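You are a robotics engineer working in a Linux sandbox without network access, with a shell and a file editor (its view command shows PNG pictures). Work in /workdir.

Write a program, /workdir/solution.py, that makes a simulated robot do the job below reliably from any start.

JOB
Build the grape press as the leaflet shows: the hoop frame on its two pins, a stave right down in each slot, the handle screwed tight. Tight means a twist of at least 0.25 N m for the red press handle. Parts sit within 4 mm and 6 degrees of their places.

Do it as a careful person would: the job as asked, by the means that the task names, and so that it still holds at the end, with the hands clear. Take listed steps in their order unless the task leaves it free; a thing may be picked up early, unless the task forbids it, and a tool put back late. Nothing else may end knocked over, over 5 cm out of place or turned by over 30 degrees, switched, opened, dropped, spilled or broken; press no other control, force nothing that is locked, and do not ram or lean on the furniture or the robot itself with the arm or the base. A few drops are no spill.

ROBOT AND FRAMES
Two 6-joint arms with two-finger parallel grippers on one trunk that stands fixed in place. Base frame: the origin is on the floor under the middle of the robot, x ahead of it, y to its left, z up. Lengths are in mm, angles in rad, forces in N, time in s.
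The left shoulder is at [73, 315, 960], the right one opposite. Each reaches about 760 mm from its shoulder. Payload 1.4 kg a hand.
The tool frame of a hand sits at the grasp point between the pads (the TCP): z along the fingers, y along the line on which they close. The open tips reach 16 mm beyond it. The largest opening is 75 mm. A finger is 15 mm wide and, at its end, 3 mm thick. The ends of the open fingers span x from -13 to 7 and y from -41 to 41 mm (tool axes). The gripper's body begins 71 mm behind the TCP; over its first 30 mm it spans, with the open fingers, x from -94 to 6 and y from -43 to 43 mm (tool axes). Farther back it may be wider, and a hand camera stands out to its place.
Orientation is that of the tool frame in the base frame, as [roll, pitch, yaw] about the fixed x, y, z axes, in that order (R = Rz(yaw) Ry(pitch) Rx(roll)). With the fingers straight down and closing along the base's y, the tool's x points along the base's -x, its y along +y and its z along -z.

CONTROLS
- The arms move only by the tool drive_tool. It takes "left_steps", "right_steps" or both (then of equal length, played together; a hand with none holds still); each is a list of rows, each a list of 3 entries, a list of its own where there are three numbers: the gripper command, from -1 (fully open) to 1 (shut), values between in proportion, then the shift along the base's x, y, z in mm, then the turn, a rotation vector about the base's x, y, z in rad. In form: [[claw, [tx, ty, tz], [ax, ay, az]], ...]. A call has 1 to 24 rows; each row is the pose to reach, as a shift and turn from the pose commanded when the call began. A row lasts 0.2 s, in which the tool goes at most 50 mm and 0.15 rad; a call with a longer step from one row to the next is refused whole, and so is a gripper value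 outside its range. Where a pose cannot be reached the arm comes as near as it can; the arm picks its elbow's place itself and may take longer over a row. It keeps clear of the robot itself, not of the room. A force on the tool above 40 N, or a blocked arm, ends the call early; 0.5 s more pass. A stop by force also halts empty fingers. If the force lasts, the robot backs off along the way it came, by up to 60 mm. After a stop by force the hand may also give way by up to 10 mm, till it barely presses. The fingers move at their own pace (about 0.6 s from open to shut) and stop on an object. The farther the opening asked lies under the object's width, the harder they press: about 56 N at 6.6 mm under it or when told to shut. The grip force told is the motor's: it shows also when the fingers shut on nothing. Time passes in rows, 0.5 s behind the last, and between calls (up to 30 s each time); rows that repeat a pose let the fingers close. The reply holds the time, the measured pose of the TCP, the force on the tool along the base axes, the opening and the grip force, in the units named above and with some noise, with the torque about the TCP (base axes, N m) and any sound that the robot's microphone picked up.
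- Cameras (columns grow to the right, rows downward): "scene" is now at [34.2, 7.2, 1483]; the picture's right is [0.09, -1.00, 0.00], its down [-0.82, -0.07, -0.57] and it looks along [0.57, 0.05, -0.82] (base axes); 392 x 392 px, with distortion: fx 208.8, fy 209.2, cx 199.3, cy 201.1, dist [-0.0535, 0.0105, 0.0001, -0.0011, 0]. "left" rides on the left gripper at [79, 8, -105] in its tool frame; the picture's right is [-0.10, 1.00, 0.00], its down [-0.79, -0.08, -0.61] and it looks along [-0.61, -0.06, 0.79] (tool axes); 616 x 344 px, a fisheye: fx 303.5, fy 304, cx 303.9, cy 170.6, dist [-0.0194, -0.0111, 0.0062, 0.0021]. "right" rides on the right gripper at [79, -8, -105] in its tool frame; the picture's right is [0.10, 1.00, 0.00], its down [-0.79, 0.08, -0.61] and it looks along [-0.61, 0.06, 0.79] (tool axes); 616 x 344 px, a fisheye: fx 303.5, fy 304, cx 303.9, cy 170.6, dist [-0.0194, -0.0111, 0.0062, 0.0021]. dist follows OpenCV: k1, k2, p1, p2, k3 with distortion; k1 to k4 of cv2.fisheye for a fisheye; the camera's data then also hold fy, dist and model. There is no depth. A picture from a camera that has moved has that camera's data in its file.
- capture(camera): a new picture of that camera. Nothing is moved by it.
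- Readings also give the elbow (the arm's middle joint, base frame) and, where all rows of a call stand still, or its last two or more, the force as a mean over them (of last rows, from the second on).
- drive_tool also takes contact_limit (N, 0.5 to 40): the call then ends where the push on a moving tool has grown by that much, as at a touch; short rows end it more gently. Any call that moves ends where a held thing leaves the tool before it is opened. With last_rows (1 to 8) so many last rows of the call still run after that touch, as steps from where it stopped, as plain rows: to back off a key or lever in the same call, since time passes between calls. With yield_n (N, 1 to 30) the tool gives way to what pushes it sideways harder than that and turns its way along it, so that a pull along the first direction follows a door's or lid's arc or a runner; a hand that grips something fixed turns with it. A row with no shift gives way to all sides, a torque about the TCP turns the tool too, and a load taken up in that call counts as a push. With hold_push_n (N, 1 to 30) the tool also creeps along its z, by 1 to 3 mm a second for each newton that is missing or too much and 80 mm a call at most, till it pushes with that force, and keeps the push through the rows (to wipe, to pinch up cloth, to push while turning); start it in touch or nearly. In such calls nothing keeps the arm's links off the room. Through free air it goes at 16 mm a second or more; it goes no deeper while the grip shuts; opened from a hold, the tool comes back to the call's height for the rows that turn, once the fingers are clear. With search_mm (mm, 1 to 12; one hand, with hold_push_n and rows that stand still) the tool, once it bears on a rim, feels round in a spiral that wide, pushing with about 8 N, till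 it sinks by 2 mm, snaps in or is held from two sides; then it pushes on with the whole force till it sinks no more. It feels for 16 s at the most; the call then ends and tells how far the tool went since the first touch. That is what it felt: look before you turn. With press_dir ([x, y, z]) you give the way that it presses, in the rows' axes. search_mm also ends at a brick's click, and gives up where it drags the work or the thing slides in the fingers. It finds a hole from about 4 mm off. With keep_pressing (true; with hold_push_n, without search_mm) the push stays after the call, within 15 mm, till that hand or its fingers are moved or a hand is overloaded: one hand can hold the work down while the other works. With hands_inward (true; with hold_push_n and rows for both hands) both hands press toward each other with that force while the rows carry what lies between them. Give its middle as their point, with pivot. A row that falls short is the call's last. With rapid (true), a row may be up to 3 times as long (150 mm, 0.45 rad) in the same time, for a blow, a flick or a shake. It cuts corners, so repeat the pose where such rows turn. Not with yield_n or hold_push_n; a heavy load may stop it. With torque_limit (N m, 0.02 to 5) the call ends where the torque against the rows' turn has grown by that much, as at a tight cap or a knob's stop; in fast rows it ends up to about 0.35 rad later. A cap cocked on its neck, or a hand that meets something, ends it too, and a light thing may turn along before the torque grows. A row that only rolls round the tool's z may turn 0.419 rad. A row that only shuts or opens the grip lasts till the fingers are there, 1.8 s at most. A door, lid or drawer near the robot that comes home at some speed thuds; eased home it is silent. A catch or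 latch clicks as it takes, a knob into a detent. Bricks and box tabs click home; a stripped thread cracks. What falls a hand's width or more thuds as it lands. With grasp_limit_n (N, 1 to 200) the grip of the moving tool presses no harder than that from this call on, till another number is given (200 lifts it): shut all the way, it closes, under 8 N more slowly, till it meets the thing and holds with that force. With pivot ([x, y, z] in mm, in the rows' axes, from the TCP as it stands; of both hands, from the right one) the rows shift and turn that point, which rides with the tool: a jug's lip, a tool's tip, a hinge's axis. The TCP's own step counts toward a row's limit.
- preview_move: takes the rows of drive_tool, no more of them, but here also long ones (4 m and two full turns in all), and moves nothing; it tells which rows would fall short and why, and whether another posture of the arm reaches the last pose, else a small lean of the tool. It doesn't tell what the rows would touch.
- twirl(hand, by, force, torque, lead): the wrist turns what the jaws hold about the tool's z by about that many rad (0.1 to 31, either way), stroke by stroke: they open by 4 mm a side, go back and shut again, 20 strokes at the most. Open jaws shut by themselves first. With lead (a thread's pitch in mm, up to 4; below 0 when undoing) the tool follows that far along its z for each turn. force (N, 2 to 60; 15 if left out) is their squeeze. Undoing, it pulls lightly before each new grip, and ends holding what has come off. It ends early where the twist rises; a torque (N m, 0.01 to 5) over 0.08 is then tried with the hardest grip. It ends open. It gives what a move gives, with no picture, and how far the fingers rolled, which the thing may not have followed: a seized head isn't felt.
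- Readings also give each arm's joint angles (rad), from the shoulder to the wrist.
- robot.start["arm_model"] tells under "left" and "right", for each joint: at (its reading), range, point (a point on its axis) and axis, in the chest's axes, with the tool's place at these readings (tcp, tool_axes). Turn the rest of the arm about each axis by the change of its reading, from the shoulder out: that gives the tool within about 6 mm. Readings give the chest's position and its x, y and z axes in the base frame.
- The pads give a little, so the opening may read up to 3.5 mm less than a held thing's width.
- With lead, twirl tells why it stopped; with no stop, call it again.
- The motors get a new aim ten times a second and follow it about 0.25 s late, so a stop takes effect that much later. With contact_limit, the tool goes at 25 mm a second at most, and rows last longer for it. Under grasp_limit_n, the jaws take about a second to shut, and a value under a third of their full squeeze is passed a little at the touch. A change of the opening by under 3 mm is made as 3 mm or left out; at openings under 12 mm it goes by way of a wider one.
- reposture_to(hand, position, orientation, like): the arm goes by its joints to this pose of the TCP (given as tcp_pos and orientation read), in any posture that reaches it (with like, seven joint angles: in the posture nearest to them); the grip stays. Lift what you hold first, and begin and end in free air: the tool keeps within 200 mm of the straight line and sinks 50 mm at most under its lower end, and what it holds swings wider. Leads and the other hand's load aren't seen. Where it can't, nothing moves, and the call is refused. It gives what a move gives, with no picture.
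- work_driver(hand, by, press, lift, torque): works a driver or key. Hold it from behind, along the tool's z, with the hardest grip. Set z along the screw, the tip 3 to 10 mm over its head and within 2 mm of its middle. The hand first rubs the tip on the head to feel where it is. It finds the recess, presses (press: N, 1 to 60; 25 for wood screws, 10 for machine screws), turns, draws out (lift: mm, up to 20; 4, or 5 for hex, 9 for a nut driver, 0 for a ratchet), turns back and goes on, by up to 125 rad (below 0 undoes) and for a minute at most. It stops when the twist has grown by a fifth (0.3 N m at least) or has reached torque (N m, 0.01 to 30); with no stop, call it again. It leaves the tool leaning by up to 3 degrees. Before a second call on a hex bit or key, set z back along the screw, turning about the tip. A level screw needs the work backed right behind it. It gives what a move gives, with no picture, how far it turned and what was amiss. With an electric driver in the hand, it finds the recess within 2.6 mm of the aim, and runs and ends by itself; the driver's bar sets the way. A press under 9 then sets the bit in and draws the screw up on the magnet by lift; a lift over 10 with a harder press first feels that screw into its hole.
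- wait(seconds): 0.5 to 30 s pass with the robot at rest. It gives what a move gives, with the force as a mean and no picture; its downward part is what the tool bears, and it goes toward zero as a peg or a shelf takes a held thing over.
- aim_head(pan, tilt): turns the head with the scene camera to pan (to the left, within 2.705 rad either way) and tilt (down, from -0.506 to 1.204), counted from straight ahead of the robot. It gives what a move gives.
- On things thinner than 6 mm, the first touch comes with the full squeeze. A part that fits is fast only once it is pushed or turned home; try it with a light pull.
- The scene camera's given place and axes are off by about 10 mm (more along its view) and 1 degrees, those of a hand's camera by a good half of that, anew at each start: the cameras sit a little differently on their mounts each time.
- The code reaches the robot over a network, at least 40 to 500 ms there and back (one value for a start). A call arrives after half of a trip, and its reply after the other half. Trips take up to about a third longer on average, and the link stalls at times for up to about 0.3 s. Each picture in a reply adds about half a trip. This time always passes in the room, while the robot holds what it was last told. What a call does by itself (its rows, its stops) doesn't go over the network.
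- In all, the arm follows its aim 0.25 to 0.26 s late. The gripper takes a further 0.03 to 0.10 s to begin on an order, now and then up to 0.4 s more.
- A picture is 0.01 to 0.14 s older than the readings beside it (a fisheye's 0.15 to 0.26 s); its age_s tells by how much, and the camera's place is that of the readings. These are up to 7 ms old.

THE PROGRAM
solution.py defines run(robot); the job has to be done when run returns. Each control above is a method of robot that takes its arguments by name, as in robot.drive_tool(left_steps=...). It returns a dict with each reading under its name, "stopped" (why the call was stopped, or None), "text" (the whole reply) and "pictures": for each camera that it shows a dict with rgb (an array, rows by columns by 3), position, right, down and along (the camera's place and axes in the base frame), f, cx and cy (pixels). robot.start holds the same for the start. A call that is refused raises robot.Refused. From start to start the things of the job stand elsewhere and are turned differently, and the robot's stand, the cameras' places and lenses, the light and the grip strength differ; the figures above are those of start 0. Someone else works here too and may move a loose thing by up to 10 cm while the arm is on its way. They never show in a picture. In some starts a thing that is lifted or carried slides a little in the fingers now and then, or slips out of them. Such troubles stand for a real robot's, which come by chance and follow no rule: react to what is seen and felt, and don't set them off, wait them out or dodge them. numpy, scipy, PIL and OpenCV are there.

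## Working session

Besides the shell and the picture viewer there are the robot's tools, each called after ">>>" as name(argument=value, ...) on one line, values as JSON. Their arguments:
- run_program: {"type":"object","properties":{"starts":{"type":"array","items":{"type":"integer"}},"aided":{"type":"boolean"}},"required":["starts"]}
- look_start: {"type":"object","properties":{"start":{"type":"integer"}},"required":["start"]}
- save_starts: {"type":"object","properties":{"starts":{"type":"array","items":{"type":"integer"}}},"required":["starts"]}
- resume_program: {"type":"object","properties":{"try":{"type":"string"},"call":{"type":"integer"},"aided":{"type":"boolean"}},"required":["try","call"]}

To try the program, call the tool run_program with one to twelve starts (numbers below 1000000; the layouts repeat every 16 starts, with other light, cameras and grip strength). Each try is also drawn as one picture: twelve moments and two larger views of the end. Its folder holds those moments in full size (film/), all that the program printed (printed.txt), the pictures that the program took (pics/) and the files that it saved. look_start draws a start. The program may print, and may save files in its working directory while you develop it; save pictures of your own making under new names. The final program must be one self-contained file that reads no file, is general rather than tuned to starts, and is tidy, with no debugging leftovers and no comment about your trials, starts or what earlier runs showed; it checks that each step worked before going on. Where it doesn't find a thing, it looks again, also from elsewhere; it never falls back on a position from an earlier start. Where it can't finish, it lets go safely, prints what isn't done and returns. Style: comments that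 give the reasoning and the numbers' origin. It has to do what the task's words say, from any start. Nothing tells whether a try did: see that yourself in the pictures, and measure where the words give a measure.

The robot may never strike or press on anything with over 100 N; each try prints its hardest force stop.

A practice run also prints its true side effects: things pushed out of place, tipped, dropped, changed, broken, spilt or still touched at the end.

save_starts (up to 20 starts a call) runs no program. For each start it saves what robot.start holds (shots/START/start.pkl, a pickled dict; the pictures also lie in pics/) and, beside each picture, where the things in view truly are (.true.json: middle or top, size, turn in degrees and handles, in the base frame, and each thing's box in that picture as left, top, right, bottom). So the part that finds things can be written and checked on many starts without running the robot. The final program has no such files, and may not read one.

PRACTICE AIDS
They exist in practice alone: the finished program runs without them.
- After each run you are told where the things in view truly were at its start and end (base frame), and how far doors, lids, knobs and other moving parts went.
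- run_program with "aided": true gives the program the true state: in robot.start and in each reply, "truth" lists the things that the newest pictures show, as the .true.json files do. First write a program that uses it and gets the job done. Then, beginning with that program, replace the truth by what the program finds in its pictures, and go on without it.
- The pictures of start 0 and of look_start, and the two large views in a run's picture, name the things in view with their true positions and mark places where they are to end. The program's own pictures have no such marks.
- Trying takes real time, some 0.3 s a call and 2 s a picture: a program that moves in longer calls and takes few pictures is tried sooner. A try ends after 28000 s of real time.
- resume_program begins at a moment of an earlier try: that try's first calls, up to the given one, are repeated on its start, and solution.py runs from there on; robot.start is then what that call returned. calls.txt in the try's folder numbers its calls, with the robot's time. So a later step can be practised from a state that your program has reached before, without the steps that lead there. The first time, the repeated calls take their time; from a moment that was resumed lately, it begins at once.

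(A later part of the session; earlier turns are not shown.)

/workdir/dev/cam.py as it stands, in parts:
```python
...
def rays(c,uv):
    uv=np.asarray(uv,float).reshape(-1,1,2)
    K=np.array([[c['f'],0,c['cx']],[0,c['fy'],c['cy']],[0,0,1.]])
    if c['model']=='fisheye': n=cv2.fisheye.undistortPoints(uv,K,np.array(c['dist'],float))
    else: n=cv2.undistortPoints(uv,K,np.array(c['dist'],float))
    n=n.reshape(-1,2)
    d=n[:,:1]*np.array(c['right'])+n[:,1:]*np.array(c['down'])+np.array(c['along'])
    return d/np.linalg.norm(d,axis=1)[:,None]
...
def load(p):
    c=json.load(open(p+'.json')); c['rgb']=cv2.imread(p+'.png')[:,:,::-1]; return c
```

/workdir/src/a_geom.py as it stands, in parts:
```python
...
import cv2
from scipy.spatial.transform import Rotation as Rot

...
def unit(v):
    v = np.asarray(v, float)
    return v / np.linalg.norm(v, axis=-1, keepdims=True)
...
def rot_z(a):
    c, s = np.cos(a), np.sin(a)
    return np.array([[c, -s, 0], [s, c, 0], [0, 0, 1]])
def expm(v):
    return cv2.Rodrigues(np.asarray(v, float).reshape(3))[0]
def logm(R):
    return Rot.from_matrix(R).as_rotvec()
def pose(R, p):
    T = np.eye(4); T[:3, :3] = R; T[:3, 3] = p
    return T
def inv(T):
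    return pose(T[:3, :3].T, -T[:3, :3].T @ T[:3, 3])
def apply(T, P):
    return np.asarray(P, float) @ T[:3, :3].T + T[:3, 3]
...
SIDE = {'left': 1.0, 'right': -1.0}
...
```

View /workdir/dev/m.png

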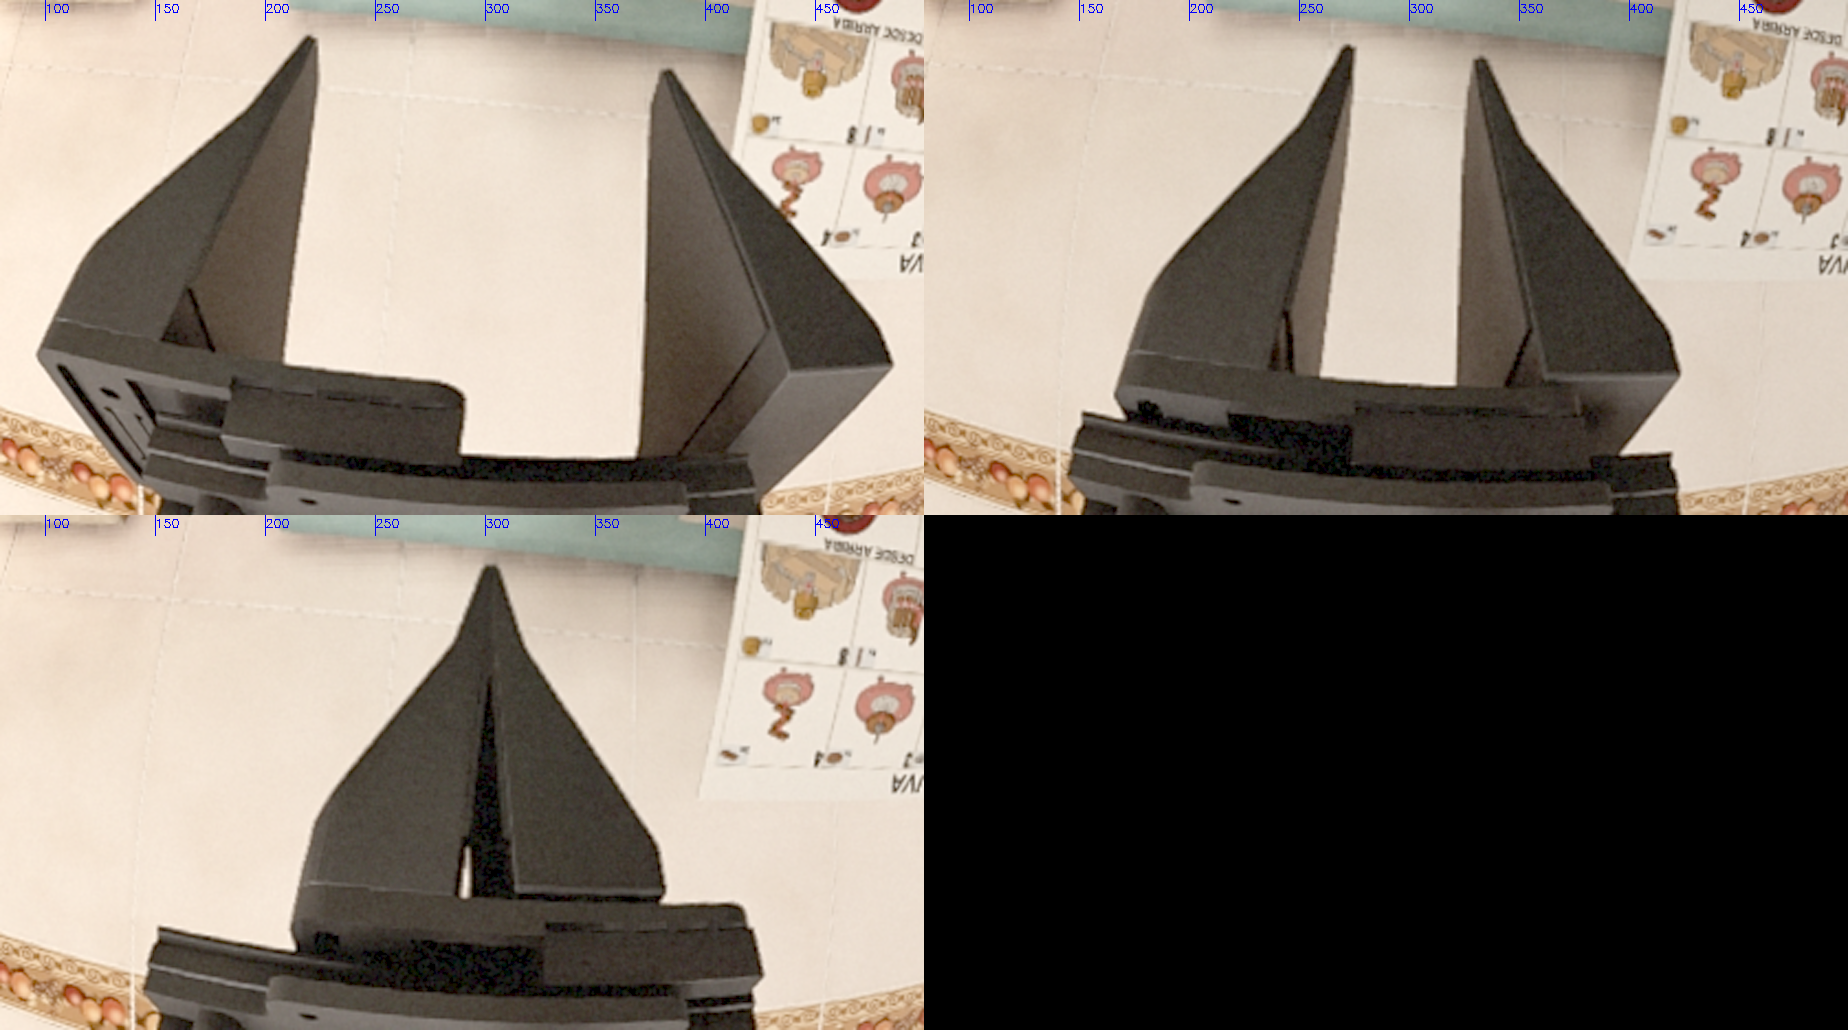

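```bash
cd /workdir; cat > dev/tri.py <<'E'
import sys,pickle; sys.path.insert(0,'src'); sys.path.insert(0,'dev')
from a_geom import *
from cam import *
np.set_printoptions(precision=3,suppress=True)
L=pickle.load(open('runs/008_start7/log.pkl','rb'))
for h in SIDE:
    F=[l for l in L if l['cam']==h]
    Xs=[]
    for l in F:
        T=pose(Rot.from_euler('xyz',l['read'][h+'_orientation']).as_matrix(),l['read'][h+'_tcp_pos']); p=l['pic']
        Xs.append(inv(T)@pose(np.c_[p['right'],p['down'],p['along']],p['position']))
    print(h,np.mean(Xs,0),np.std(Xs,0)[:3,3],np.degrees(Rot.from_matrix(np.mean(Xs,0)[:3,:3]).as_euler('xyz')))
X=np.mean(Xs,0); c=dict(p); c.update(position=X[:3,3],right=X[:3,0],down=X[:3,1],along=X[:3,2])
px=lambda a,b:(80+a/2.2-.5,110+b/2.2-.5)
def tri(a,b,dy):
    r=rays(c,[px(*a),px(*b)]); A=np.c_[r[0],-r[1]]; t=np.linalg.lstsq(A,[0,dy,0],rcond=None)[0]; return X[:3,3]+r[0]*t[0]
print('tip+',tri((668,70),(1480-924,58),25),'tip-',tri((311,36),(1349-924,46),-25))
print('outer front +',tri((892,365),(664,377),37.5),'inner front',tri((790,372),(515,375),37.5))
print('kink+',tri((714,138),(527,133),37.5),'kink2',tri((880,330),(658,332),37.5))
print('kink-',tri((248,108),(455,127),-37.5),'kink2',tri((92,248),(317,303),-37.5),'corner',tri((37,354),(291,412),-37.5),'rack',tri((460,392),(742,393),-37.5))
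def ony(a,y):
    r=rays(c,[px(*a)])[0]; return X[:3,3]+r*(y-X[1,3])/r[1]
print('back+',ony((652,95),37.5),ony((639,455),37.5),'back-',ony((319,62),-37.5),ony((284,360),-37.5),'front',ony((769,330),37.5),ony((188,288),-37.5))
E
python3 dev/tri.py
```

```text
left [[  -0.097   -0.787   -0.609   78.933]
 [   0.995   -0.076   -0.059    7.65 ]
 [  -0.      -0.612    0.791 -106.018]
 [   0.       0.       0.       1.   ]] [0.147 0.166 0.146] [-37.751   0.003  95.548]
right [[   0.098   -0.787   -0.609   80.027]
 [   0.995    0.078    0.06    -7.73 ]
 [   0.      -0.612    0.791 -104.292]
 [   0.       0.       0.       1.   ]] [0.142 0.178 0.13 ] [-37.737  -0.015  84.352]
tip+ [ 8.489 37.551 16.399] tip- [  8.023 -40.294  18.815]
outer front + [  9.277  58.649 -60.673] inner front [ 10.536  39.225 -61.138]
kink+ [ 6.411 43.336 -4.285] kink2 [  9.702  58.677 -54.274]
kink- [ 10.156 -45.056 -11.494] kink2 [  7.046 -62.303 -45.764] corner [  7.734 -62.474 -66.615] rack [  7.49   -4.726 -62.266]
back+ [-2.049 37.5   22.018] [-52.67   37.5   -42.939] back- [  4.745 -37.5    13.733] [-30.738 -37.5   -36.752] front [ 11.188  37.5   -54.336] [ 19.707 -37.5   -59.663]
```

```bash
cd /workdir; cat > src/b_vision.py <<'E'


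# ----------------------------------------------------------------------------------------------
# Pictures, and fitting of known shapes to their edges
# ----------------------------------------------------------------------------------------------

class View:
    """One picture with its lens. T is the camera's pose (columns: right, down, along)."""

    def __init__(self, pic, T=None):
        self.rgb = np.ascontiguousarray(pic['rgb'])
        self.focal = np.array([pic['f'], pic.get('fy', pic['f'])], float)
        self.centre = np.array([pic['cx'], pic['cy']], float)
        self.dist = np.asarray(pic['dist'], float)
        self.fisheye = pic.get('model') == 'fisheye'
        u, _, vt = np.linalg.svd(np.c_[pic['right'], pic['down'], pic['along']])
        self.given = pose(u @ vt, pic['position'])
        self.T = self.given.copy() if T is None else T
        # A root of the intensity shows the edges of the dark frame as well as those of pale wood.
        self.soft = cv2.GaussianBlur(self.rgb.astype(np.float32), (0, 0), 0.7)
        r, g, b = cv2.split(np.sqrt(self.soft + 12.0) * 20.0)
        tone = cv2.merge([(r + g + b) / 3.0, r - g, 0.6 * ((r + g) / 2.0 - b)])
        self.gx = cv2.Sobel(tone, cv2.CV_32F, 1, 0, ksize=3, scale=0.125)
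        self.gy = cv2.Sobel(tone, cv2.CV_32F, 0, 1, ksize=3, scale=0.125)

    def lens(self, X):
        """Pixels of points given in the camera's own axes."""
        k = self.dist
        if self.fisheye:
            r = np.hypot(X[..., 0], X[..., 1]) + 1e-9
            t = np.minimum(np.arctan2(r, X[..., 2]), 1.5)
            t2 = t * t
            xy = X[..., :2] * (t * (1 + t2 * (k[0] + t2 * (k[1] + t2 * (k[2] + t2 * k[3])))) / r)[..., None]
        else:
            z = np.maximum(X[..., 2], 1.0)
            a, b = X[..., 0] / z, X[..., 1] / z
            r2 = a * a + b * b
            g = 1 + r2 * (k[0] + r2 * (k[1] + r2 * k[4]))
            xy = np.stack([a * g + 2 * k[2] * a * b + k[3] * (r2 + 2 * a * a),
                           b * g + k[2] * (r2 + 2 * b * b) + 2 * k[3] * a * b], -1)
        return xy * self.focal + self.centre

    def project(self, P):
        return self.lens((np.asarray(P, float) - self.T[:3, 3]) @ self.T[:3, :3])

    def rays(self, uv):
        """Unit directions, in the base frame, of the given pixels."""
        K = np.array([[self.focal[0], 0, self.centre[0]], [0, self.focal[1], self.centre[1]], [0, 0, 1]])
        uv = np.asarray(uv, float).reshape(-1, 1, 2)
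        xy = (cv2.fisheye.undistortPoints if self.fisheye else cv2.undistortPoints)(uv, K, self.dist)
        return unit(np.c_[xy.reshape(-1, 2), np.ones(len(uv))]) @ self.T[:3, :3].T

    def on_level(self, uv, z):
        d = self.rays(uv)
        return self.T[:3, 3] + d * ((z - self.T[2, 3]) / np.minimum(d[:, 2], -1e-3))[:, None]

    def inside(self, uv, margin=3.0):
        h, w = self.rgb.shape[:2]
        ok = (uv[..., 0] > margin) & (uv[..., 0] < w - 1 - margin) & (uv[..., 1] > margin) & (uv[..., 1] < h - 1 - margin)
        if self.fisheye:  # the lens's circle ends a little over 310 px from the centre
            ok &= np.linalg.norm(uv - self.centre, axis=-1) < 300.0
        return ok

    def edge_strength(self, uv, normal):
        """Change of tone across the normals at the pixels, less a share of the change along them."""
        gx, gy = lookup(self.gx, uv), lookup(self.gy, uv)
        nx, ny = normal[..., :1], normal[..., 1:]
        across = np.linalg.norm(gx * nx + gy * ny, axis=-1)
        along = np.linalg.norm(gy * nx - gx * ny, axis=-1)
        return np.maximum(across - 0.7 * along, 0.0)


def lookup(image, uv):
    """Interpolated values of an image at an array of pixels."""
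    flat = np.asarray(uv, np.float32).reshape(-1, 2)
    n = len(flat)
    grid = np.zeros((n // 1024 + 1, 1024, 2), np.float32)  # remap takes only a 2D map of bounded size
    grid.reshape(-1, 2)[:n] = flat
    out = cv2.remap(image, grid, None, cv2.INTER_LINEAR, borderMode=cv2.BORDER_REPLICATE)
    return out.reshape((-1,) + image.shape[2:])[:n].reshape(uv.shape[:-1] + image.shape[2:])


class Shape:
    """A part as the camera sees it: sharp edges, outlines of round stretches, and convex solids that hide."""
    SPACING = 3.0  # mm between the points that stand for an edge
    PLANES = 12    # faces of each solid; fewer are padded

    def __init__(self):
        self.points, self.tangents = np.zeros((0, 3)), np.zeros((0, 3))
        self.rounds = []
        self.solids = np.zeros((0, self.PLANES + 2, 4))

    def line(self, a, b):
        a, b = np.asarray(a, float), np.asarray(b, float)
        n = max(1, int(np.linalg.norm(b - a) / self.SPACING + 0.37))
        self.points = np.r_[self.points, a + (b - a) * ((np.arange(n) + 0.5) / n)[:, None]]
        self.tangents = np.r_[self.tangents, np.tile(unit(b - a), (n, 1))]

    def loop(self, corners):
        for a, b in zip(corners, np.roll(corners, -1, 0)):
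            self.line(a, b)

    def circle(self, r, z, at=(0.0, 0.0), start=0.0, end=2 * np.pi):
        n = max(10, int((end - start) * r / self.SPACING + 0.37))
        a = start + (np.arange(n) + 0.5) * (end - start) / n
        self.points = np.r_[self.points, np.c_[at[0] + r * np.cos(a), at[1] + r * np.sin(a), np.full(n, z)]]
        self.tangents = np.r_[self.tangents, np.c_[-np.sin(a), np.cos(a), np.zeros(n)]]

    def solid(self, corners):
        planes = ConvexHull(np.asarray(corners, float)).equations
        planes = planes[np.unique(np.round(planes * [50, 50, 50, 1] + 0.123), axis=0, return_index=True)[1]]
        self.solids = np.r_[self.solids, np.resize(planes, (1, self.PLANES + 2, 4))]

    def prism(self, outline, z0, z1, edges=True):
        low, high = (np.c_[outline, np.full(len(outline), z)] for z in (z0, z1))
        self.solid(np.r_[low, high])
        if edges:
            self.loop(low)
            self.loop(high)
            for a, b in zip(low, high):
                self.line(a, b)

    def cone(self, r0, z0, r1, z1, at=(0.0, 0.0), rims=(True, True), hides=True):
        """An upright cylinder or cone."""
        self.rounds.append((np.array([at[0], at[1], z0]), np.array([at[0], at[1], z1]), r0, r1))
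        for wanted, r, z in zip(rims, (r0, r1), (z0, z1)):
            if wanted:
                self.circle(r, z, at)
        if hides:
            a = np.arange(self.PLANES) * 2 * np.pi / self.PLANES
            self.solid(np.concatenate([np.c_[at[0] + r * np.cos(a), at[1] + r * np.sin(a), np.full(len(a), z)]
                                       for r, z in ((r0, z0), (r1, z1))]))

    def edges_from(self, eye):
        """Edge points and their directions for a camera at eye (in the shape's own frame)."""
        points, tangents = [self.points], [self.tangents]
        for a, b, r0, r1 in self.rounds:
            length = np.linalg.norm(b - a)
            axis = (b - a) / length
            height = (eye - a) @ axis
            off = eye - a - height * axis
            away = np.linalg.norm(off) + 1e-9
            cos = (r0 + (r1 - r0) * height / length) / away
            if abs(cos) < 0.97:
                n = max(1, int(length / self.SPACING + 0.37))
                for side in (-1, 1):
                    out = (cos * off + side * np.sqrt(1 - cos * cos) * np.cross(axis, off)) / away
                    p, q = a + r0 * out, b + r1 * out
                    points.append(p + (q - p) * ((np.arange(n) + 0.5) / n)[:, None])
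                    tangents.append(np.tile(unit(q - p), (n, 1)))
        return np.concatenate(points), np.concatenate(tangents)

    def hides(self, eye, points, grow):
        """Which points lie behind the solids (grown by grow mm), all in the shape's own frame."""
        hidden = np.zeros(len(points), bool)
        rays = (points - eye).astype(np.float32)
        for planes in self.solids.astype(np.float32):
            room = (grow - planes[:, :3] @ eye - planes[:, 3]).astype(np.float32)
            rate = rays @ planes[:, :3].T
            t = room / np.where(np.abs(rate) < 1e-6, 1e-6, rate)
            enter = np.where(rate < -1e-6, t, 0.0).max(1)
            leave = np.where(rate > -1e-6, t, 1.0).min(1)
            hidden |= enter < np.minimum(leave, 1.0)
        return hidden


class Body:
    """A shape at a pose. doubt: how far it may be off, in mm along and rad about the base axes.

    A body without doubt stays where it is; a mute one only hides what lies behind it."""

    def __init__(self, shape, T, doubt=None, mute=False):
        self.shape, self.T, self.mute = shape, T.copy(), mute
        self.doubt = None if doubt is None else np.asarray(doubt, float)
        self.seen, self.match, self.spread = 0, 0.0, np.full(6, np.inf)


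def doubt(across, up, tilt_deg, turn_deg):
    return np.r_[across, across, up, np.radians([tilt_deg, tilt_deg, turn_deg])]


def moved(T, step):
    """T shifted by step[:3] and turned about its own origin by step[3:] (base axes)."""
    return pose(expm(step[3:]) @ T[:3, :3], T[:3, 3] + step[:3])


def visible_edges(view, body, others):
    """The edge points of a body that the camera has in sight, and their directions (body's frame)."""
    eye = apply(inv(body.T), view.T[:3, 3])
    points, tangents = body.shape.edges_from(eye)
    keep = view.inside(view.project(apply(body.T, points)))
    keep &= np.abs(np.sum(unit(points - eye) * tangents, 1)) < 0.97
    points, tangents = points[keep], tangents[keep]
    keep = ~body.shape.hides(eye, points, -0.5)
    points, tangents = points[keep], tangents[keep]
    for other in others:
        if other is not body and len(points):
            to_other = inv(other.T)
            keep = ~other.shape.hides(apply(to_other, view.T[:3, 3]), apply(to_other @ body.T, points),
                                      1.0 if other.mute else -0.3)
            points, tangents = points[keep], tangents[keep]
    return points, tangents


def image_normals(view, P, tangents):
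    uv = view.project(P)
    d = unit(view.project(P + 0.5 * tangents) - uv + 1e-12)
    return uv, np.stack([-d[..., 1], d[..., 0]], -1)


def find_edges(view, uv, normal, reach):
    """The three best edges within reach px across each point: their pixels and weights."""
    steps = np.arange(-reach - 1, reach + 1.01, 0.5)
    at = uv[:, None] + steps[:, None] * normal[:, None]
    along = np.stack([normal[:, 1], -normal[:, 0]], -1)[:, None]
    s = sum(view.edge_strength(at + k * along, normal[:, None]) for k in (-1.0, 0.0, 1.0)) / 3.0
    before, here, after = s[:, :-2], s[:, 1:-1], s[:, 2:]
    peak = np.where((here > before) & (here >= after) & (here > 1.5), here, 0.0)
    best = np.argsort(-peak, 1)[:, :3]
    before, here, after, peak = (np.take_along_axis(a, best, 1) for a in (before, here, after, peak))
    offset = steps[1:-1][best] + np.clip(0.25 * (after - before) / np.maximum(2 * here - before - after, 1e-6), -0.3, 0.3)
    weight = peak ** 2 / (peak ** 2 + 25.0) * np.sqrt(peak / (peak[:, :1] + 1e-6))
    return uv[:, None] + offset[..., None] * normal[:, None], weight


def fit(view, bodies, camera_doubt=None, reach=6.0):
    """Moves the bodies in doubt (and the camera, if it is) till their edges lie on the picture's.

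    Each edge point weighs the edges near it by strength and closeness, in a window that narrows from
    reach px to about one. Leaves in each body the number of its points in sight, the share of them
    that found an edge, and the spread that remains; returns the camera's spread."""
    active = [b for b in bodies if not b.mute]
    free = [b for b in active if b.doubt is not None]
    holders = [view] + free
    before = [h.T.copy() for h in holders]
    doubts = np.concatenate([np.zeros(6) if camera_doubt is None else camera_doubt] + [b.doubt for b in free])
    prior = 1.0 / np.maximum(doubts, 1e-6) ** 2
    A = np.diag(prior)
    for window in ([reach] if reach > 3 else []) + [3.0, 2.0]:
        tracks = []
        for body in active:
            points, tangents = visible_edges(view, body, bodies)
            body.seen, body.match = len(points), 0.0
            if len(points):
                uv, normal = image_normals(view, apply(body.T, points), tangents @ body.T[:3, :3].T)
                tracks.append((body, points, normal) + find_edges(view, uv, normal, window))
        for sigma in np.geomspace(0.55 * window, max(0.6, 0.22 * window), 5):
            gone = np.concatenate([np.r_[h.T[:3, 3] - T[:3, 3], logm(h.T[:3, :3] @ T[:3, :3].T)]
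                                   for h, T in zip(holders, before)])
            A, g = np.diag(prior), -prior * gone
            for body, points, normal, found, weight in tracks:
                P = apply(body.T, points)
                uv = view.project(P)
                slope = np.stack([np.sum((view.project(P + 0.1 * e) - uv) * normal, 1) for e in np.eye(3)], 1) / 0.1
                gaps = np.sum((found - uv[:, None]) * normal[:, None], -1)
                w = weight * np.exp(-0.5 * (gaps / sigma) ** 2)
                trust = w.sum(1) / (w.sum(1) + 0.15)
                gap = np.sum(w * gaps, 1) / (w.sum(1) + 1e-9)
                J = np.zeros((len(P), len(prior)))
                J[:, :6] = -np.c_[slope, np.cross(P - view.T[:3, 3], slope)]
                if body in free:
                    k = 6 * (1 + free.index(body))
                    J[:, k:k + 6] = np.c_[slope, np.cross(P - body.T[:3, 3], slope)]
                # Neighbouring points err alike, so each counts as if it were good to 1.5 px only.
                A += J.T @ (J * trust[:, None]) / 1.5 ** 2
                g += J.T @ (trust * gap) / 1.5 ** 2
                body.match = float(np.mean(np.max(weight * (np.abs(gaps) < 1.0), 1) > 0.25))
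            step = np.linalg.solve(A, g)
            for k, holder in enumerate(holders):
                holder.T = moved(holder.T, step[6 * k:6 * k + 6])
    spread = np.sqrt(np.diag(np.linalg.inv(A)))
    for k, body in enumerate(free):
        body.spread = spread[6 * k + 6:6 * k + 12]
    return spread[:6]
E
sed -i 's/^from scipy.spatial.transform import Rotation as Rot/from scipy.spatial import ConvexHull\nfrom scipy.spatial.transform import Rotation as Rot/' src/a_geom.py
cat > dev/par.py <<'E'
# parametric shapes for calibration
D=dict(pan_r=112.,pan_ri=107.,pan_top=50.,pan_low=24.,floor=28.,sp_w=17.,sp_top=40.,sp_low=24.,sp_wi=13.,pin_at=92.,pin_r=4.,pin_sh=44.,pin_top=49.,spin_r=7.,spin_sh=174.,spin_rt=3.5,
 f_in=60.,f_out=77.,f_up=66.,f_low=18.,s_in=62.5,s_out=73.5,s_w=13.7,s_z=81.5,p_w=6.,p_top=81.,lug_r=10.,lug_h=4.5,lug_z=4.,lug_at=92.,
 st_t=2.,st_hub=15.,st_hole=8.,bo_t=16.,bo_hub=20.,bo_hole=8.,bl_hole=8.,co_top=15.,co_hole=8.,
 ha_r=15.,ha_h=22.,ha_hole=7.,ha_arm=5.,ha_z=12.,ha_len=58.,ha_ball=8.,
 rk_l=128.,rk_w=42.,rk_h=26.,stv_ch=1.8,stv_cz=3.)
def rect(hx,hy,x=0.,y=0.): return np.array([[x-hx,y-hy],[x+hx,y-hy],[x+hx,y+hy],[x-hx,y+hy]])
def turned(xy,a): return np.asarray(xy,float)@rot_z(a)[:2,:2].T
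def at_z(xy,z): return np.c_[xy,np.full(len(xy),z)]
def mk_base(D):
    s=Shape(); gap=0.17; a0=-np.pi/2+gap; a1=1.5*np.pi-gap
    s.circle(D['pan_r'],D['pan_top'],start=a0,end=a1); s.circle(D['pan_ri'],D['pan_top'],start=a0,end=a1); s.circle(D['pan_r'],D['pan_low'],start=a0,end=a1)
    s.cone(D['pan_r'],D['pan_low'],D['pan_r'],D['pan_top'],rims=(0,0),hides=False)
    s.cone(D['pan_r'],D['pan_low'],D['pan_r'],D['floor'],rims=(0,0))
    a=np.linspace(a0,a1,21)
    for p,q in zip(a,a[1:]): s.prism([[r*np.cos(t),r*np.sin(t)] for r,t in((D['pan_ri']+1,p),(D['pan_r'],p),(D['pan_r'],q),(D['pan_ri']+1,q))],D['pan_low'],D['pan_top'],edges=False)
    s.prism(rect(D['sp_w'],12,0,-124),D['sp_low'],D['floor'],edges=False)
    s.line([-D['sp_w'],-136,D['sp_low']],[D['sp_w'],-136,D['sp_low']])
    for k in(-1,1):
        s.prism(rect((D['sp_w']-D['sp_wi'])/2,12,k*(D['sp_w']+D['sp_wi'])/2,-124),D['sp_low'],D['sp_top'],edges=False)
        w=k*D['sp_w']
        s.line([w,-112,D['sp_top']],[w,-136,D['sp_top']]); s.line([w,-112,D['sp_low']],[w,-136,D['sp_low']]); s.line([w,-136,D['sp_top']],[w,-136,D['sp_low']])
        s.line([k*D['sp_wi'],-112,D['sp_top']],[k*D['sp_wi'],-136,D['sp_top']])
        at=(k*D['pin_at'],0)
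        s.cone(D['pin_r'],D['floor'],D['pin_r'],D['pin_sh'],at,rims=(0,1)); s.cone(D['pin_r'],D['pin_sh'],0.5,D['pin_top'],at,rims=(0,0))
    s.cone(D['spin_r'],D['floor'],D['spin_r'],D['spin_sh'],rims=(1,0)); s.cone(D['spin_r'],D['spin_sh'],D['spin_rt'],180,rims=(0,1))
    return s
def mk_frame(D):
    s=Shape(); t=np.tan(np.pi/12); i,o=D['f_in'],D['f_out']
    for k in range(12):
        a=k*np.pi/6; seg=turned([[i,-i*t],[o,-o*t],[o,o*t],[i,i*t]],a)
        for z0,z1 in((0,D['f_low']),(D['f_up'],84.)):
            s.prism(seg,z0,z1,edges=False)
            for z in(z0,z1):
                c=at_z(seg,z); s.line(c[1],c[2]); s.line(c[3],c[0])
            c=at_z(turned(rect((D['s_out']-D['s_in'])/2,D['s_w'],(D['s_out']+D['s_in'])/2),a),z1)
            s.line(c[3],c[0])
        if k%3==0:
            p=turned(rect((79.5-o)/2,D['p_w'],(79.5+o)/2),a); s.prism(p,0,D['p_top'],edges=False)
            for j in(1,2): s.line([*p[j],D['f_low']],[*p[j],D['f_up']])
    for k in(-1,1):
        at=(k*D['lug_at'],0); s.cone(D['lug_r'],0,D['lug_r'],D['lug_z'],at); s.circle(D['lug_h'],D['lug_z'],at)
    return s
def mk_disc(t,hub,hole,top):
    s=Shape(); s.cone(56,0,56,t,rims=(t>5,1)); s.cone(hub,t,hub,top); s.circle(hole,top); return s
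def mk_block(D):
    s=Shape(); s.prism(rect(48,17),0,18); s.circle(D['bl_hole'],18); return s
def mk_collar(D):
    s=Shape(); s.cone(20,0,D['co_top'],22); s.circle(D['co_hole'],22); return s
def mk_handle(D):
    s=Shape(); s.cone(D['ha_r'],0,D['ha_r'],D['ha_h']); s.circle(D['ha_hole'],D['ha_h'])
    for k in(-1,1):
        L,z,r,b=D['ha_len'],D['ha_z'],D['ha_arm'],D['ha_ball']
        s.rounds.append((np.array([k*D['ha_r'],0,z]),np.array([k*(L-b),0,z]),r,r))
        s.prism(rect((L-D['ha_r'])/2,r*.7,k*(L+D['ha_r'])/2),z-r*.7,z+r*.7,edges=False)
        s.balls.append((np.array([k*L,0,z]),b))
    return s
def mk_stave(D):
    s=Shape(); c,z=D['stv_ch'],D['stv_cz']; full=rect(13,5); end=rect(13-c,5-c)
    s.solid(np.r_[at_z(end,0),at_z(full,z),at_z(full,115-z),at_z(end,115)])
    s.loop(at_z(end,115)); s.loop(at_z(end,0)); s.loop(at_z(full,115-z));s.loop(at_z(full,z))
    for p in full: s.line([*p,z],[*p,115-z])
    return s
def mk_rack(D):
    s=Shape(); s.prism(rect(D['rk_l'],D['rk_w']),0,D['rk_h']); return s
def mk_all(D):
    return dict(base=mk_base(D),frame=mk_frame(D),strainer=mk_disc(D['st_t'],D['st_hub'],D['st_hole'],22),board=mk_disc(D['bo_t'],D['bo_hub'],D['bo_hole'],30),block=mk_block(D),collar=mk_collar(D),handle=mk_handle(D),stave=mk_stave(D),rack=mk_rack(D))
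G=dict(xf=7.,xf2=7.,xb=0.,xb2=-55.,t0=2.3,t1=5.5,z1=-8.,t2=22.,z2=-50.,z3=-62.,gap=0.,gap2=1.5)
def mk_grip(w,G=G):
    s=Shape()
    for k in(-1,1):
        y=lambda t:k*(w/2+t)
        xb=lambda z:G['xb']+(G['xb2']-G['xb'])*(16-z)/(16+50.)
        ft=[[G['xf'],y(G['gap']),16],[G['xf'],y(G['t0']),16],[G['xf'],y(G['t1']),G['z1']],[G['xf2'],y(G['t2']),G['z2']],[G['xf2'],y(G['t2']),G['z3']],[G['xf2'],y(G['gap2']),G['z3']]]
        bt=[[G['xb'],y(G['gap']),16],[G['xb'],y(G['t0']),16],[xb(G['z1']),y(G['gap']),G['z1']],[xb(G['z1']),y(G['t1']),G['z1']],[xb(-62),y(G['gap']),-62],[xb(-62),y(G['t2']),-62]]
        s.solid(ft[:3]+bt[:4]+[[G['xf'],y(0),G['z1']]]); s.solid(ft[2:]+bt[2:]+[[G['xf'],y(0),G['z1']]])
        for a,b in zip(ft[:4],ft[1:5]): s.line(a,b)
        s.line(ft[0],bt[0]); s.line(bt[0],[xb(-35),y(G['gap']),-35]); s.line(ft[0],ft[5])
    s.prism(rect(52,62,-43),-100,-60,edges=False)
    return s
E
python3 - <<'E'
import re
p='/workdir/src/b_vision.py'; s=open(p).read()
s=s.replace("        self.rounds = []\n","        self.rounds, self.balls = [], []\n")
s=s.replace("""        return np.concatenate(points), np.concatenate(tangents)

    def hides""","""        for middle, r in self.balls:
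            sight = unit(eye - middle)
            u = unit(np.cross(sight, [1.0, 0.0, 1e-3]))
            v = np.cross(sight, u)
            a = np.linspace(-2.2, 2.2, 13)[:, None] + (np.pi / 2 if v @ (middle * [1, 1, 0]) > 0 else -np.pi / 2)
            points.append(middle + r * (np.cos(a) * u + np.sin(a) * v))
            tangents.append(np.cos(a) * v - np.sin(a) * u)
        return np.concatenate(points), np.concatenate(tangents)

    def hides""")
open(p,'w').write(s)
E
cat > dev/v.py <<'E'
import sys,pickle,json,glob,time
for f in ['src/a_geom.py','src/b_vision.py','dev/par.py']: exec(open('/workdir/'+f).read())
np.set_printoptions(precision=2,suppress=True,linewidth=200)
def rT(r,h): return pose(Rot.from_euler('xyz',r[h+'_orientation']).as_matrix(),r[h+'_tcp_pos'])
def draw(view,bodies,s=2,flip=True,crop=None,g=0.75):
    im=cv2.resize(view.rgb[:,:,::-1],None,fx=s,fy=s,interpolation=cv2.INTER_CUBIC); im=(255*(im/255.)**g).astype(np.uint8)
    for b in bodies:
        if b.mute: continue
        P,_=visible_edges(view,b,bodies)
        for u in view.project(apply(b.T,P)): cv2.circle(im,(int(((u[0]+.5)*s-.5)*16),int(((u[1]+.5)*s-.5)*16)),14,(0,255,0) if b.match>0.5 else (255,0,255),-1,cv2.LINE_AA,4)
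    if flip and view.fisheye: im=np.ascontiguousarray(im[::-1,::-1])
    if crop: im=im[crop[1]*s:crop[3]*s,crop[0]*s:crop[2]*s]
    return im
def grid(ims,cols,fn='/workdir/dev/m.png'):
    ims=list(ims)
    while len(ims)%cols: ims.append(ims[0]*0)
    cv2.imwrite(fn,np.vstack([np.hstack(ims[i:i+cols]) for i in range(0,len(ims),cols)]))
KEY={'grape press base':'base','steel strainer':'strainer','round pressing board':'board','pressing block':'block','brass thrust collar':'collar','slotted hoop frame':'frame','oak stave':'stave'}
def truth_poses(tr):
    out=[]; st=[]
    for t in tr:
        k=KEY.get(t['name'],'handle'); R=rot_z(np.radians(t['yaw'])); p=np.array([*t['centre'][:2],t['foot_top_z'][0]],float)
        if k=='base': p+=R@[0,12,0]
        if k=='stave': st.append(p)
        else: out.append((k,pose(R,p)))
    if len(st)>=8:
        ex=unit(st[5]-st[0]); R=rot_z(np.arctan2(ex[1],ex[0])); loc=[np.array([(i%6-2.5)*42,(i//6-.5)*52,0]) for i in range(12)]
        c=np.mean([p-R@l for p,l in zip(st,loc)],0)
        out+=[('stave',pose(R,c+R@l)) for l in loc]; out.append(('rack',pose(R,[c[0],c[1],740])))
    return out
E
cat > dev/t1.py <<'E'
exec(open('dev/v.py').read())
ims=[]; res=[]
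for it in range(3):
  rows=[];rhs=[];offs=[]
  names=list(G); sh=mk_grip(75.); shs=[mk_grip(75.,{**G,n:G[n]+1e-3}) for n in names]
  A=np.zeros((len(names),)*2); g=np.zeros(len(names))
  for s in range(16):
    st=pickle.load(open(f'shots/{s}/start.pkl','rb'))
    for h in SIDE:
        v=View(st['pictures'][h]); X0=inv(rT(st,h))@v.given; v.T=X0.copy()
        b=Body(sh,np.eye(4)); fit(v,[b],doubt(5,5,0.6,0.6),reach=14)
        off=np.r_[v.T[:3,3]-X0[:3,3],np.degrees(logm(v.T[:3,:3]@X0[:3,:3].T))]; offs.append(off)
        if it==0 and s<3: ims.append(draw(v,[b],2,crop=(90,0,540,250)))
        if it==0: print(s,h,X0[:3,3],off,b.match)
  print(np.mean(offs,0),np.std(offs,0)); break
grid(ims,2)
E
python3 dev/t1.py
```

```text
0 left [  79.2     7.7  -106.12] [-6.88  0.32  0.32  0.37  0.14 -0.14] 0.2328767123287671
0 right [  80.22   -7.66 -104.24] [-1.43 -3.64 -4.43  0.07  0.36  0.41] 0.6027397260273972
1 left [  79.03    7.77 -106.01] [-3.17 -0.62 10.53 -0.19  0.99 -0.03] 0.45394736842105265
1 right [  80.     -7.78 -104.14] [-3.05 -1.01 -5.7  -0.46 -0.11  0.35] 0.2465753424657534
2 left [  78.99    8.12 -106.05] [-7.29 -0.24 -2.6  -0.12  0.03 -0.21] 0.5
2 right [  79.74   -7.41 -104.55] [-6.75  3.2   0.06 -0.85  0.23  0.67] 0.4657534246575342
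3 left [  79.01    7.45 -105.88] [ 1.86  4.48 -6.29 -0.45 -0.02 -0.17] 0.273972602739726
3 right [  80.06   -7.86 -104.27] [ 0.02 -1.65 -6.76  0.26  0.18  0.24] 0.5958904109589042
4 left [  78.92    7.76 -105.79] [ 1.75 -2.24 -6.22  0.32  0.03  0.2 ] 0.4863013698630137
4 right [  79.82   -7.57 -104.64] [-0.19  3.53 -4.29 -0.1   0.62  0.03] 0.5
5 left [  78.67    7.51 -106.08] [-2.02 -1.32  0.5   0.11  0.44 -0.24] 0.5675675675675675
5 right [  80.02   -7.78 -104.39] [ 2.46  5.29 -4.24  0.22  0.3  -0.3 ] 0.5
6 left [  78.93    8.08 -106.1 ] [-2.31  2.33  4.43  0.37  0.63  0.26] 0.5337837837837838
6 right [  80.06   -8.07 -104.3 ] [ 0.36  2.89 -8.06  0.28  0.26  0.22] 0.5821917808219178
7 left [  79.12    7.85 -106.4 ] [ 0.7   2.91  8.17  0.09 -0.19 -0.63] 0.3333333333333333
7 right [  80.     -7.78 -104.51] [-1.51  1.83 -3.84  0.39  0.06 -0.19] 0.5068493150684932
8 left [  78.79    7.71 -105.65] [ 8.19 -0.11 -6.09 -0.05  0.34 -0.24] 0.5405405405405406
8 right [  81.52   -7.74 -103.45] [ -2.68  -0.52 -12.93  -0.19   0.32   0.31] 0.5347222222222222
9 left [  79.31    7.76 -106.  ] [-4.55 -0.36 -3.45  0.88  0.17  0.22] 0.2945205479452055
9 right [  80.25   -7.7  -104.49] [ 6.01  3.37 -5.88 -0.25  0.35  0.18] 0.4041095890410959
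10 left [  77.59    7.68 -103.68] [ 0.31 -2.32  5.91 -0.11  0.12 -0.23] 0.23333333333333334
10 right [  79.97   -7.18 -104.52] [ 4.66 -0.65 -5.28  0.01  0.65  0.07] 0.6013513513513513
11 left [  79.09    7.26 -105.92] [ -0.65   3.73 -10.74  -0.03  -0.37   0.38] 0.24305555555555555
11 right [  80.11   -7.69 -104.41] [ 8.18 -2.57 -9.72 -0.1   0.74 -0.48] 0.4589041095890411
12 left [  78.98    7.61 -105.92] [ 1.74 -1.02 -5.32  0.83  0.04 -0.1 ] 0.2465753424657534
12 right [  79.99   -7.55 -104.34] [-3.88  0.62 -0.38 -0.22 -0.24 -0.07] 0.2702702702702703
13 left [  78.6     7.56 -105.76] [ 4.37  0.86 -4.48 -0.06  0.92  0.16] 0.49324324324324326
13 right [  79.7    -7.56 -104.59] [  1.03   2.66 -12.28  -0.16  -0.04   0.22] 0.5625
14 left [  78.6     7.41 -106.02] [ 3.02  0.92 -0.9  -0.21  0.45  0.18] 0.49324324324324326
14 right [  80.04   -7.91 -104.13] [ 2.21  4.18 -8.07 -0.24  0.55  0.11] 0.5273972602739726
15 left [  78.71    7.85 -105.99] [-1.15 -2.94  1.75  0.06  0.37  0.48] 0.4864864864864865
15 right [  80.05   -8.07 -104.48] [-3.82 -1.55 -0.74  0.02  0.52  0.78] 0.6013513513513513
[-0.14  0.64 -3.34  0.02  0.28  0.08] [3.87 2.4  5.39 0.34 0.32 0.31]
```

View /workdir/dev/m.png

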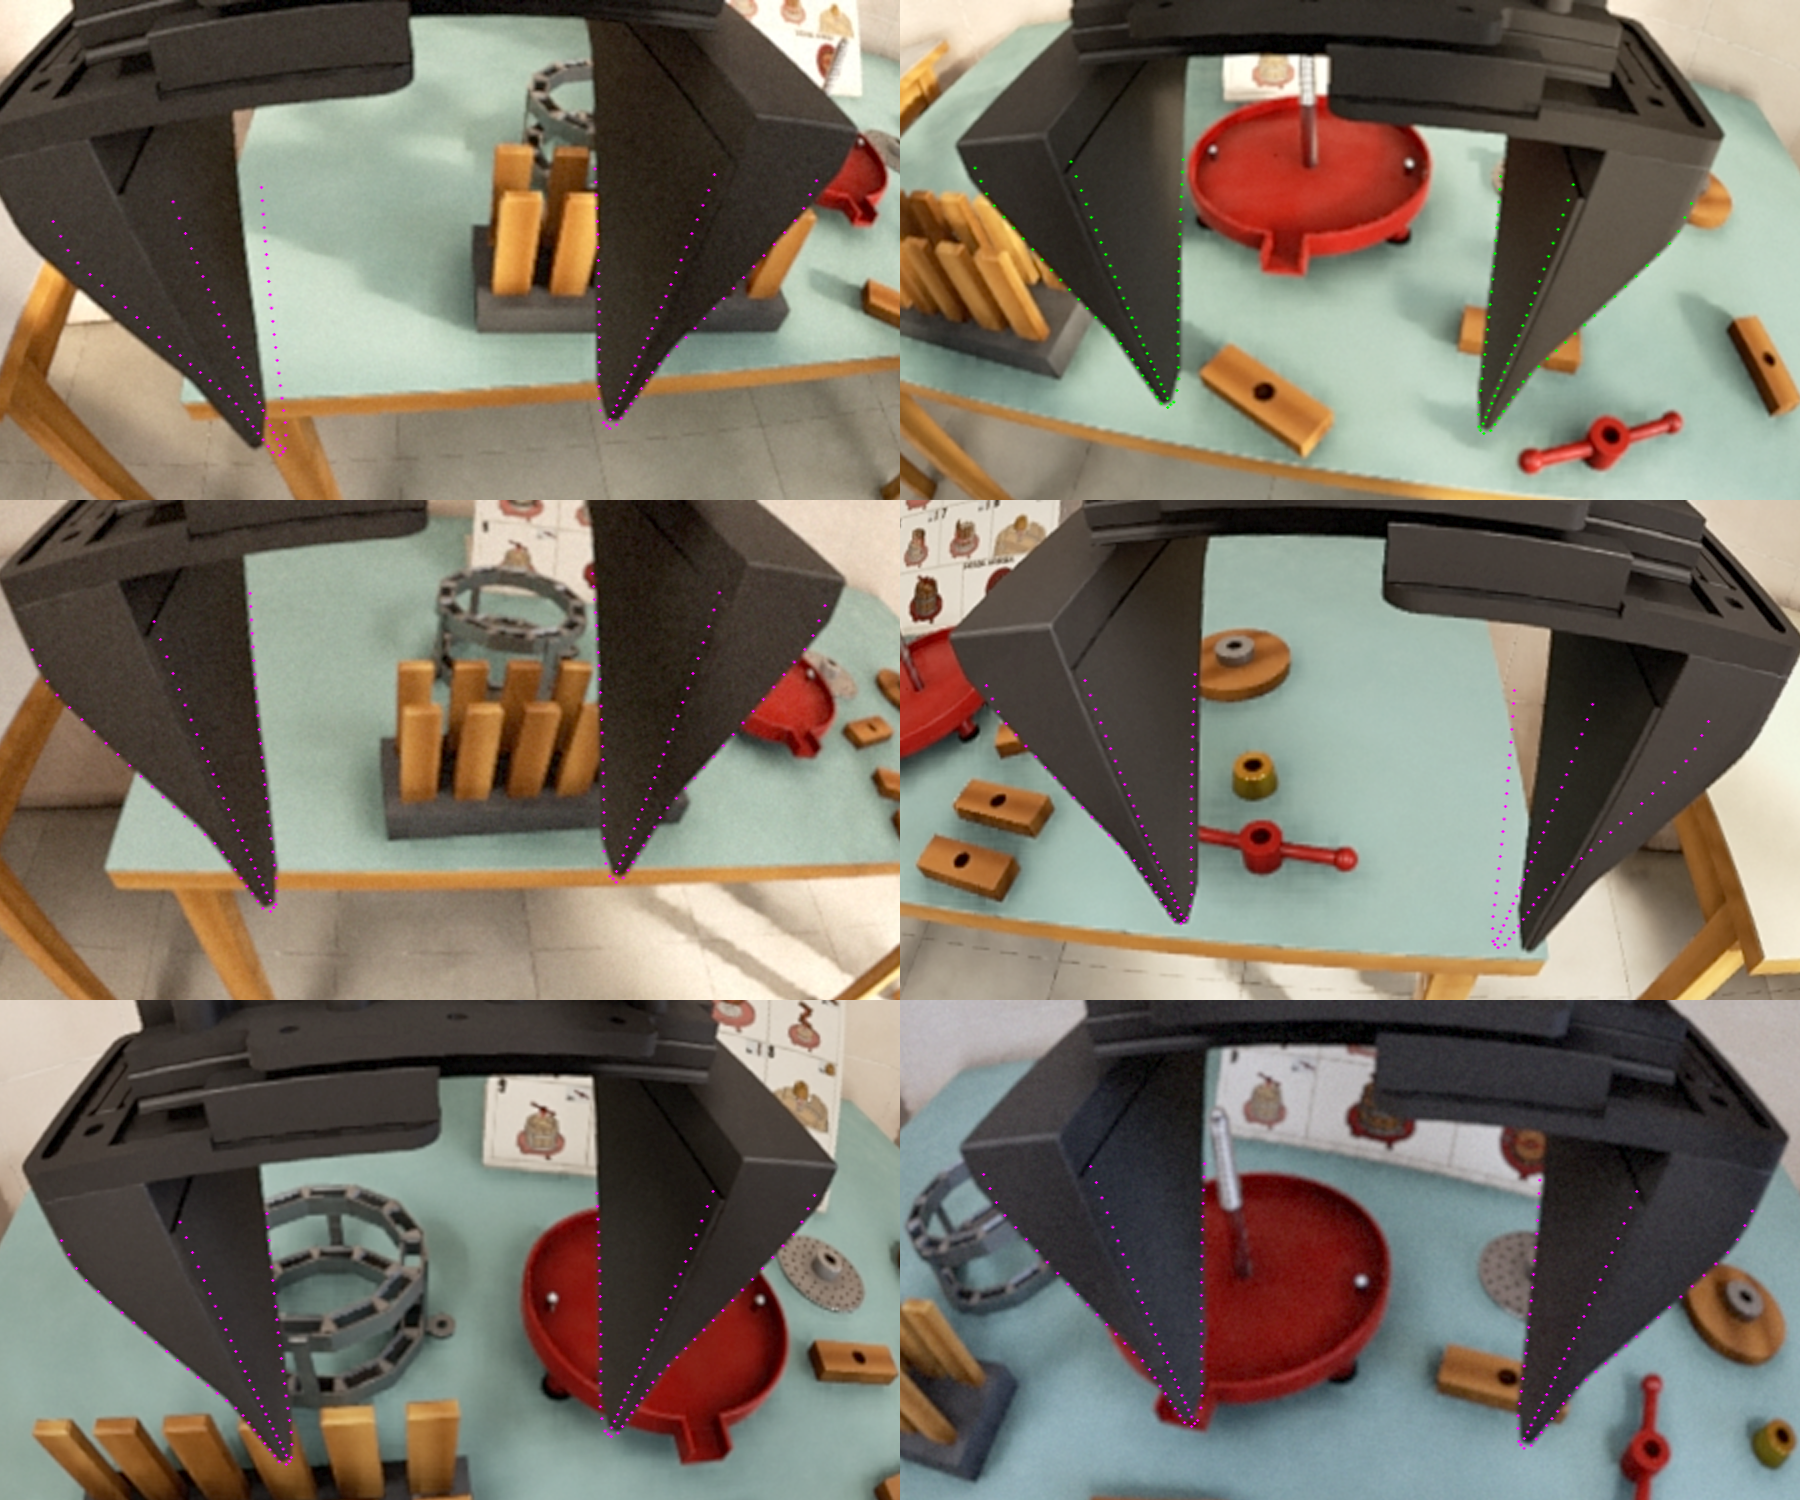

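```bash
cd /workdir
cat > dev/t2.py <<'E'
exec(open('dev/v.py').read())
def ref(v):
    h,w=v.rgb.shape[:2]; uv=np.stack(np.meshgrid(np.arange(4,w,6),np.arange(4,h,6)),-1).reshape(-1,2)
    uv=uv[v.inside(uv)]; P=v.on_level(uv,740); c=np.log(v.soft[uv[:,1],uv[:,0]]+10)
    ok=(np.hypot(P[:,0],P[:,1])<950)&(P[:,0]>150)&(c[:,1]>np.log(70))
    u=c[ok,0]-c[ok,1]; sel=u<np.percentile(u,10)+0.05; m=np.median(c[ok][sel],0)
    return np.array([m[0]-m[1],m[1]-m[2],np.exp(m[1])-10,sel.sum()])
for s in (7,13):
    L=pickle.load(open(f'runs/008_start{s}/log.pkl','rb'))
    for h in SIDE:
        R=np.array([ref(View(l['pic'])) for l in L if l['cam']==h and l['tag']!='fing']); print(s,h,R.mean(0),R.std(0),R.min(0),R.max(0))
ims=[]
for s in range(16):
    st=pickle.load(open(f'shots/{s}/start.pkl','rb')); print(s,*[ref(View(st['pictures'][c])) for c in('scene','left','right')])
    if s in(0,1,2,4,5,9,11,14):
      for c in('scene','right'):
        v=View(st['pictures'][c]); r=ref(v); l=np.log(v.soft+10); du=l[...,0]-l[...,1]-r[0]; dv=l[...,1]-l[...,2]-r[1]; lum=v.soft[...,1]/r[2]
        im=np.clip(np.dstack([dv*200+50,lum*120,du*200+50]),0,255).astype(np.uint8)
        ims.append(cv2.resize(im[60:280,40:370],(462,300)) if c=='scene' else cv2.resize(im[::-1,::-1][:,50:-50],(462,300)))
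grid(ims,4)
E
python3 dev/t2.py
```

```text
7 left [  -0.17    0.08  131.28 1323.12] [  0.01   0.     9.33 359.95] [ -0.19   0.07 113.   589.  ] [  -0.16    0.08  148.9  2067.  ]
7 right [  -0.16    0.1   143.25 1546.38] [  0.01   0.01  12.04 653.02] [ -0.17   0.08 120.09 635.  ] [  -0.14    0.12  163.64 2608.  ]
13 left [  -0.22    0.05  133.92 1287.71] [  0.     0.     8.57 255.52] [ -0.22   0.05 119.4  782.  ] [  -0.21    0.06  154.86 1823.  ]
13 right [  -0.22    0.06  154.11 1560.81] [  0.01   0.    11.64 699.2 ] [ -0.24   0.05 135.43 589.  ] [  -0.21    0.07  181.09 2873.  ]
0 [ -0.16   0.13 160.96 263.  ] [ -0.12   0.12 175.1  748.  ] [  -0.15    0.11  186.6  1173.  ]
1 [ -0.36  -0.06 181.51 328.  ] [ -0.11   0.12 163.79 600.  ] [ -0.16   0.08 170.73 969.  ]
2 [ -0.17   0.05 159.73 303.  ] [  -0.16    0.08  145.88 1713.  ] [  -0.22   -0.04  139.89 1585.  ]
3 [ -0.13   0.09 155.29 284.  ] [ -0.2    0.05 164.02 705.  ] [  -0.16    0.07  169.84 1097.  ]
4 [ -0.2    0.03 153.99 220.  ] [  -0.19    0.06  224.01 1658.  ] [  -0.21    0.03  166.47 1753.  ]
5 [ -0.1    0.08 172.46 214.  ] [  -0.11    0.08  160.33 1148.  ] [  -0.13    0.07  179.55 1493.  ]
6 [ -0.15   0.02 188.34 349.  ] [  -0.18    0.    226.49 1354.  ] [  -0.15    0.01  206.32 1395.  ]
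7 [ -0.19   0.07 134.5  384.  ] [  -0.18    0.06  129.76 1802.  ] [  -0.16    0.09  137.72 1790.  ]
8 [ -0.18   0.08 157.14 209.  ] [  -0.19    0.06  160.59 1048.  ] [  -0.18    0.07  177.47 1282.  ]
9 [ -0.09   0.14 133.12 187.  ] [   0.12    0.12  178.15 1356.  ] [  -0.16    0.11  131.58 1269.  ]
10 [ -0.19   0.07 170.97 438.  ] [  -0.17    0.07  175.11 1126.  ] [  -0.18    0.11  192.04 1252.  ]
11 [ -0.18   0.08 165.44 307.  ] [  -0.17    0.04  149.81 1068.  ] [  -0.22    0.02  181.06 1249.  ]
12 [ -0.15   0.02 160.47 324.  ] [  -0.15    0.07  207.31 1398.  ] [  -0.11    0.08  167.01 1459.  ]
13 [ -0.19   0.05 128.66 316.  ] [  -0.21    0.05  170.98 1243.  ] [  -0.22    0.05  168.18 1743.  ]
14 [ -0.18   0.07 153.91 358.  ] [  -0.18    0.06  155.19 1734.  ] [  -0.22    0.05  158.79 1823.  ]
15 [ -0.19   0.02 157.76 294.  ] [ -0.21   0.   183.58 866.  ] [  -0.18    0.01  170.42 2108.  ]
```

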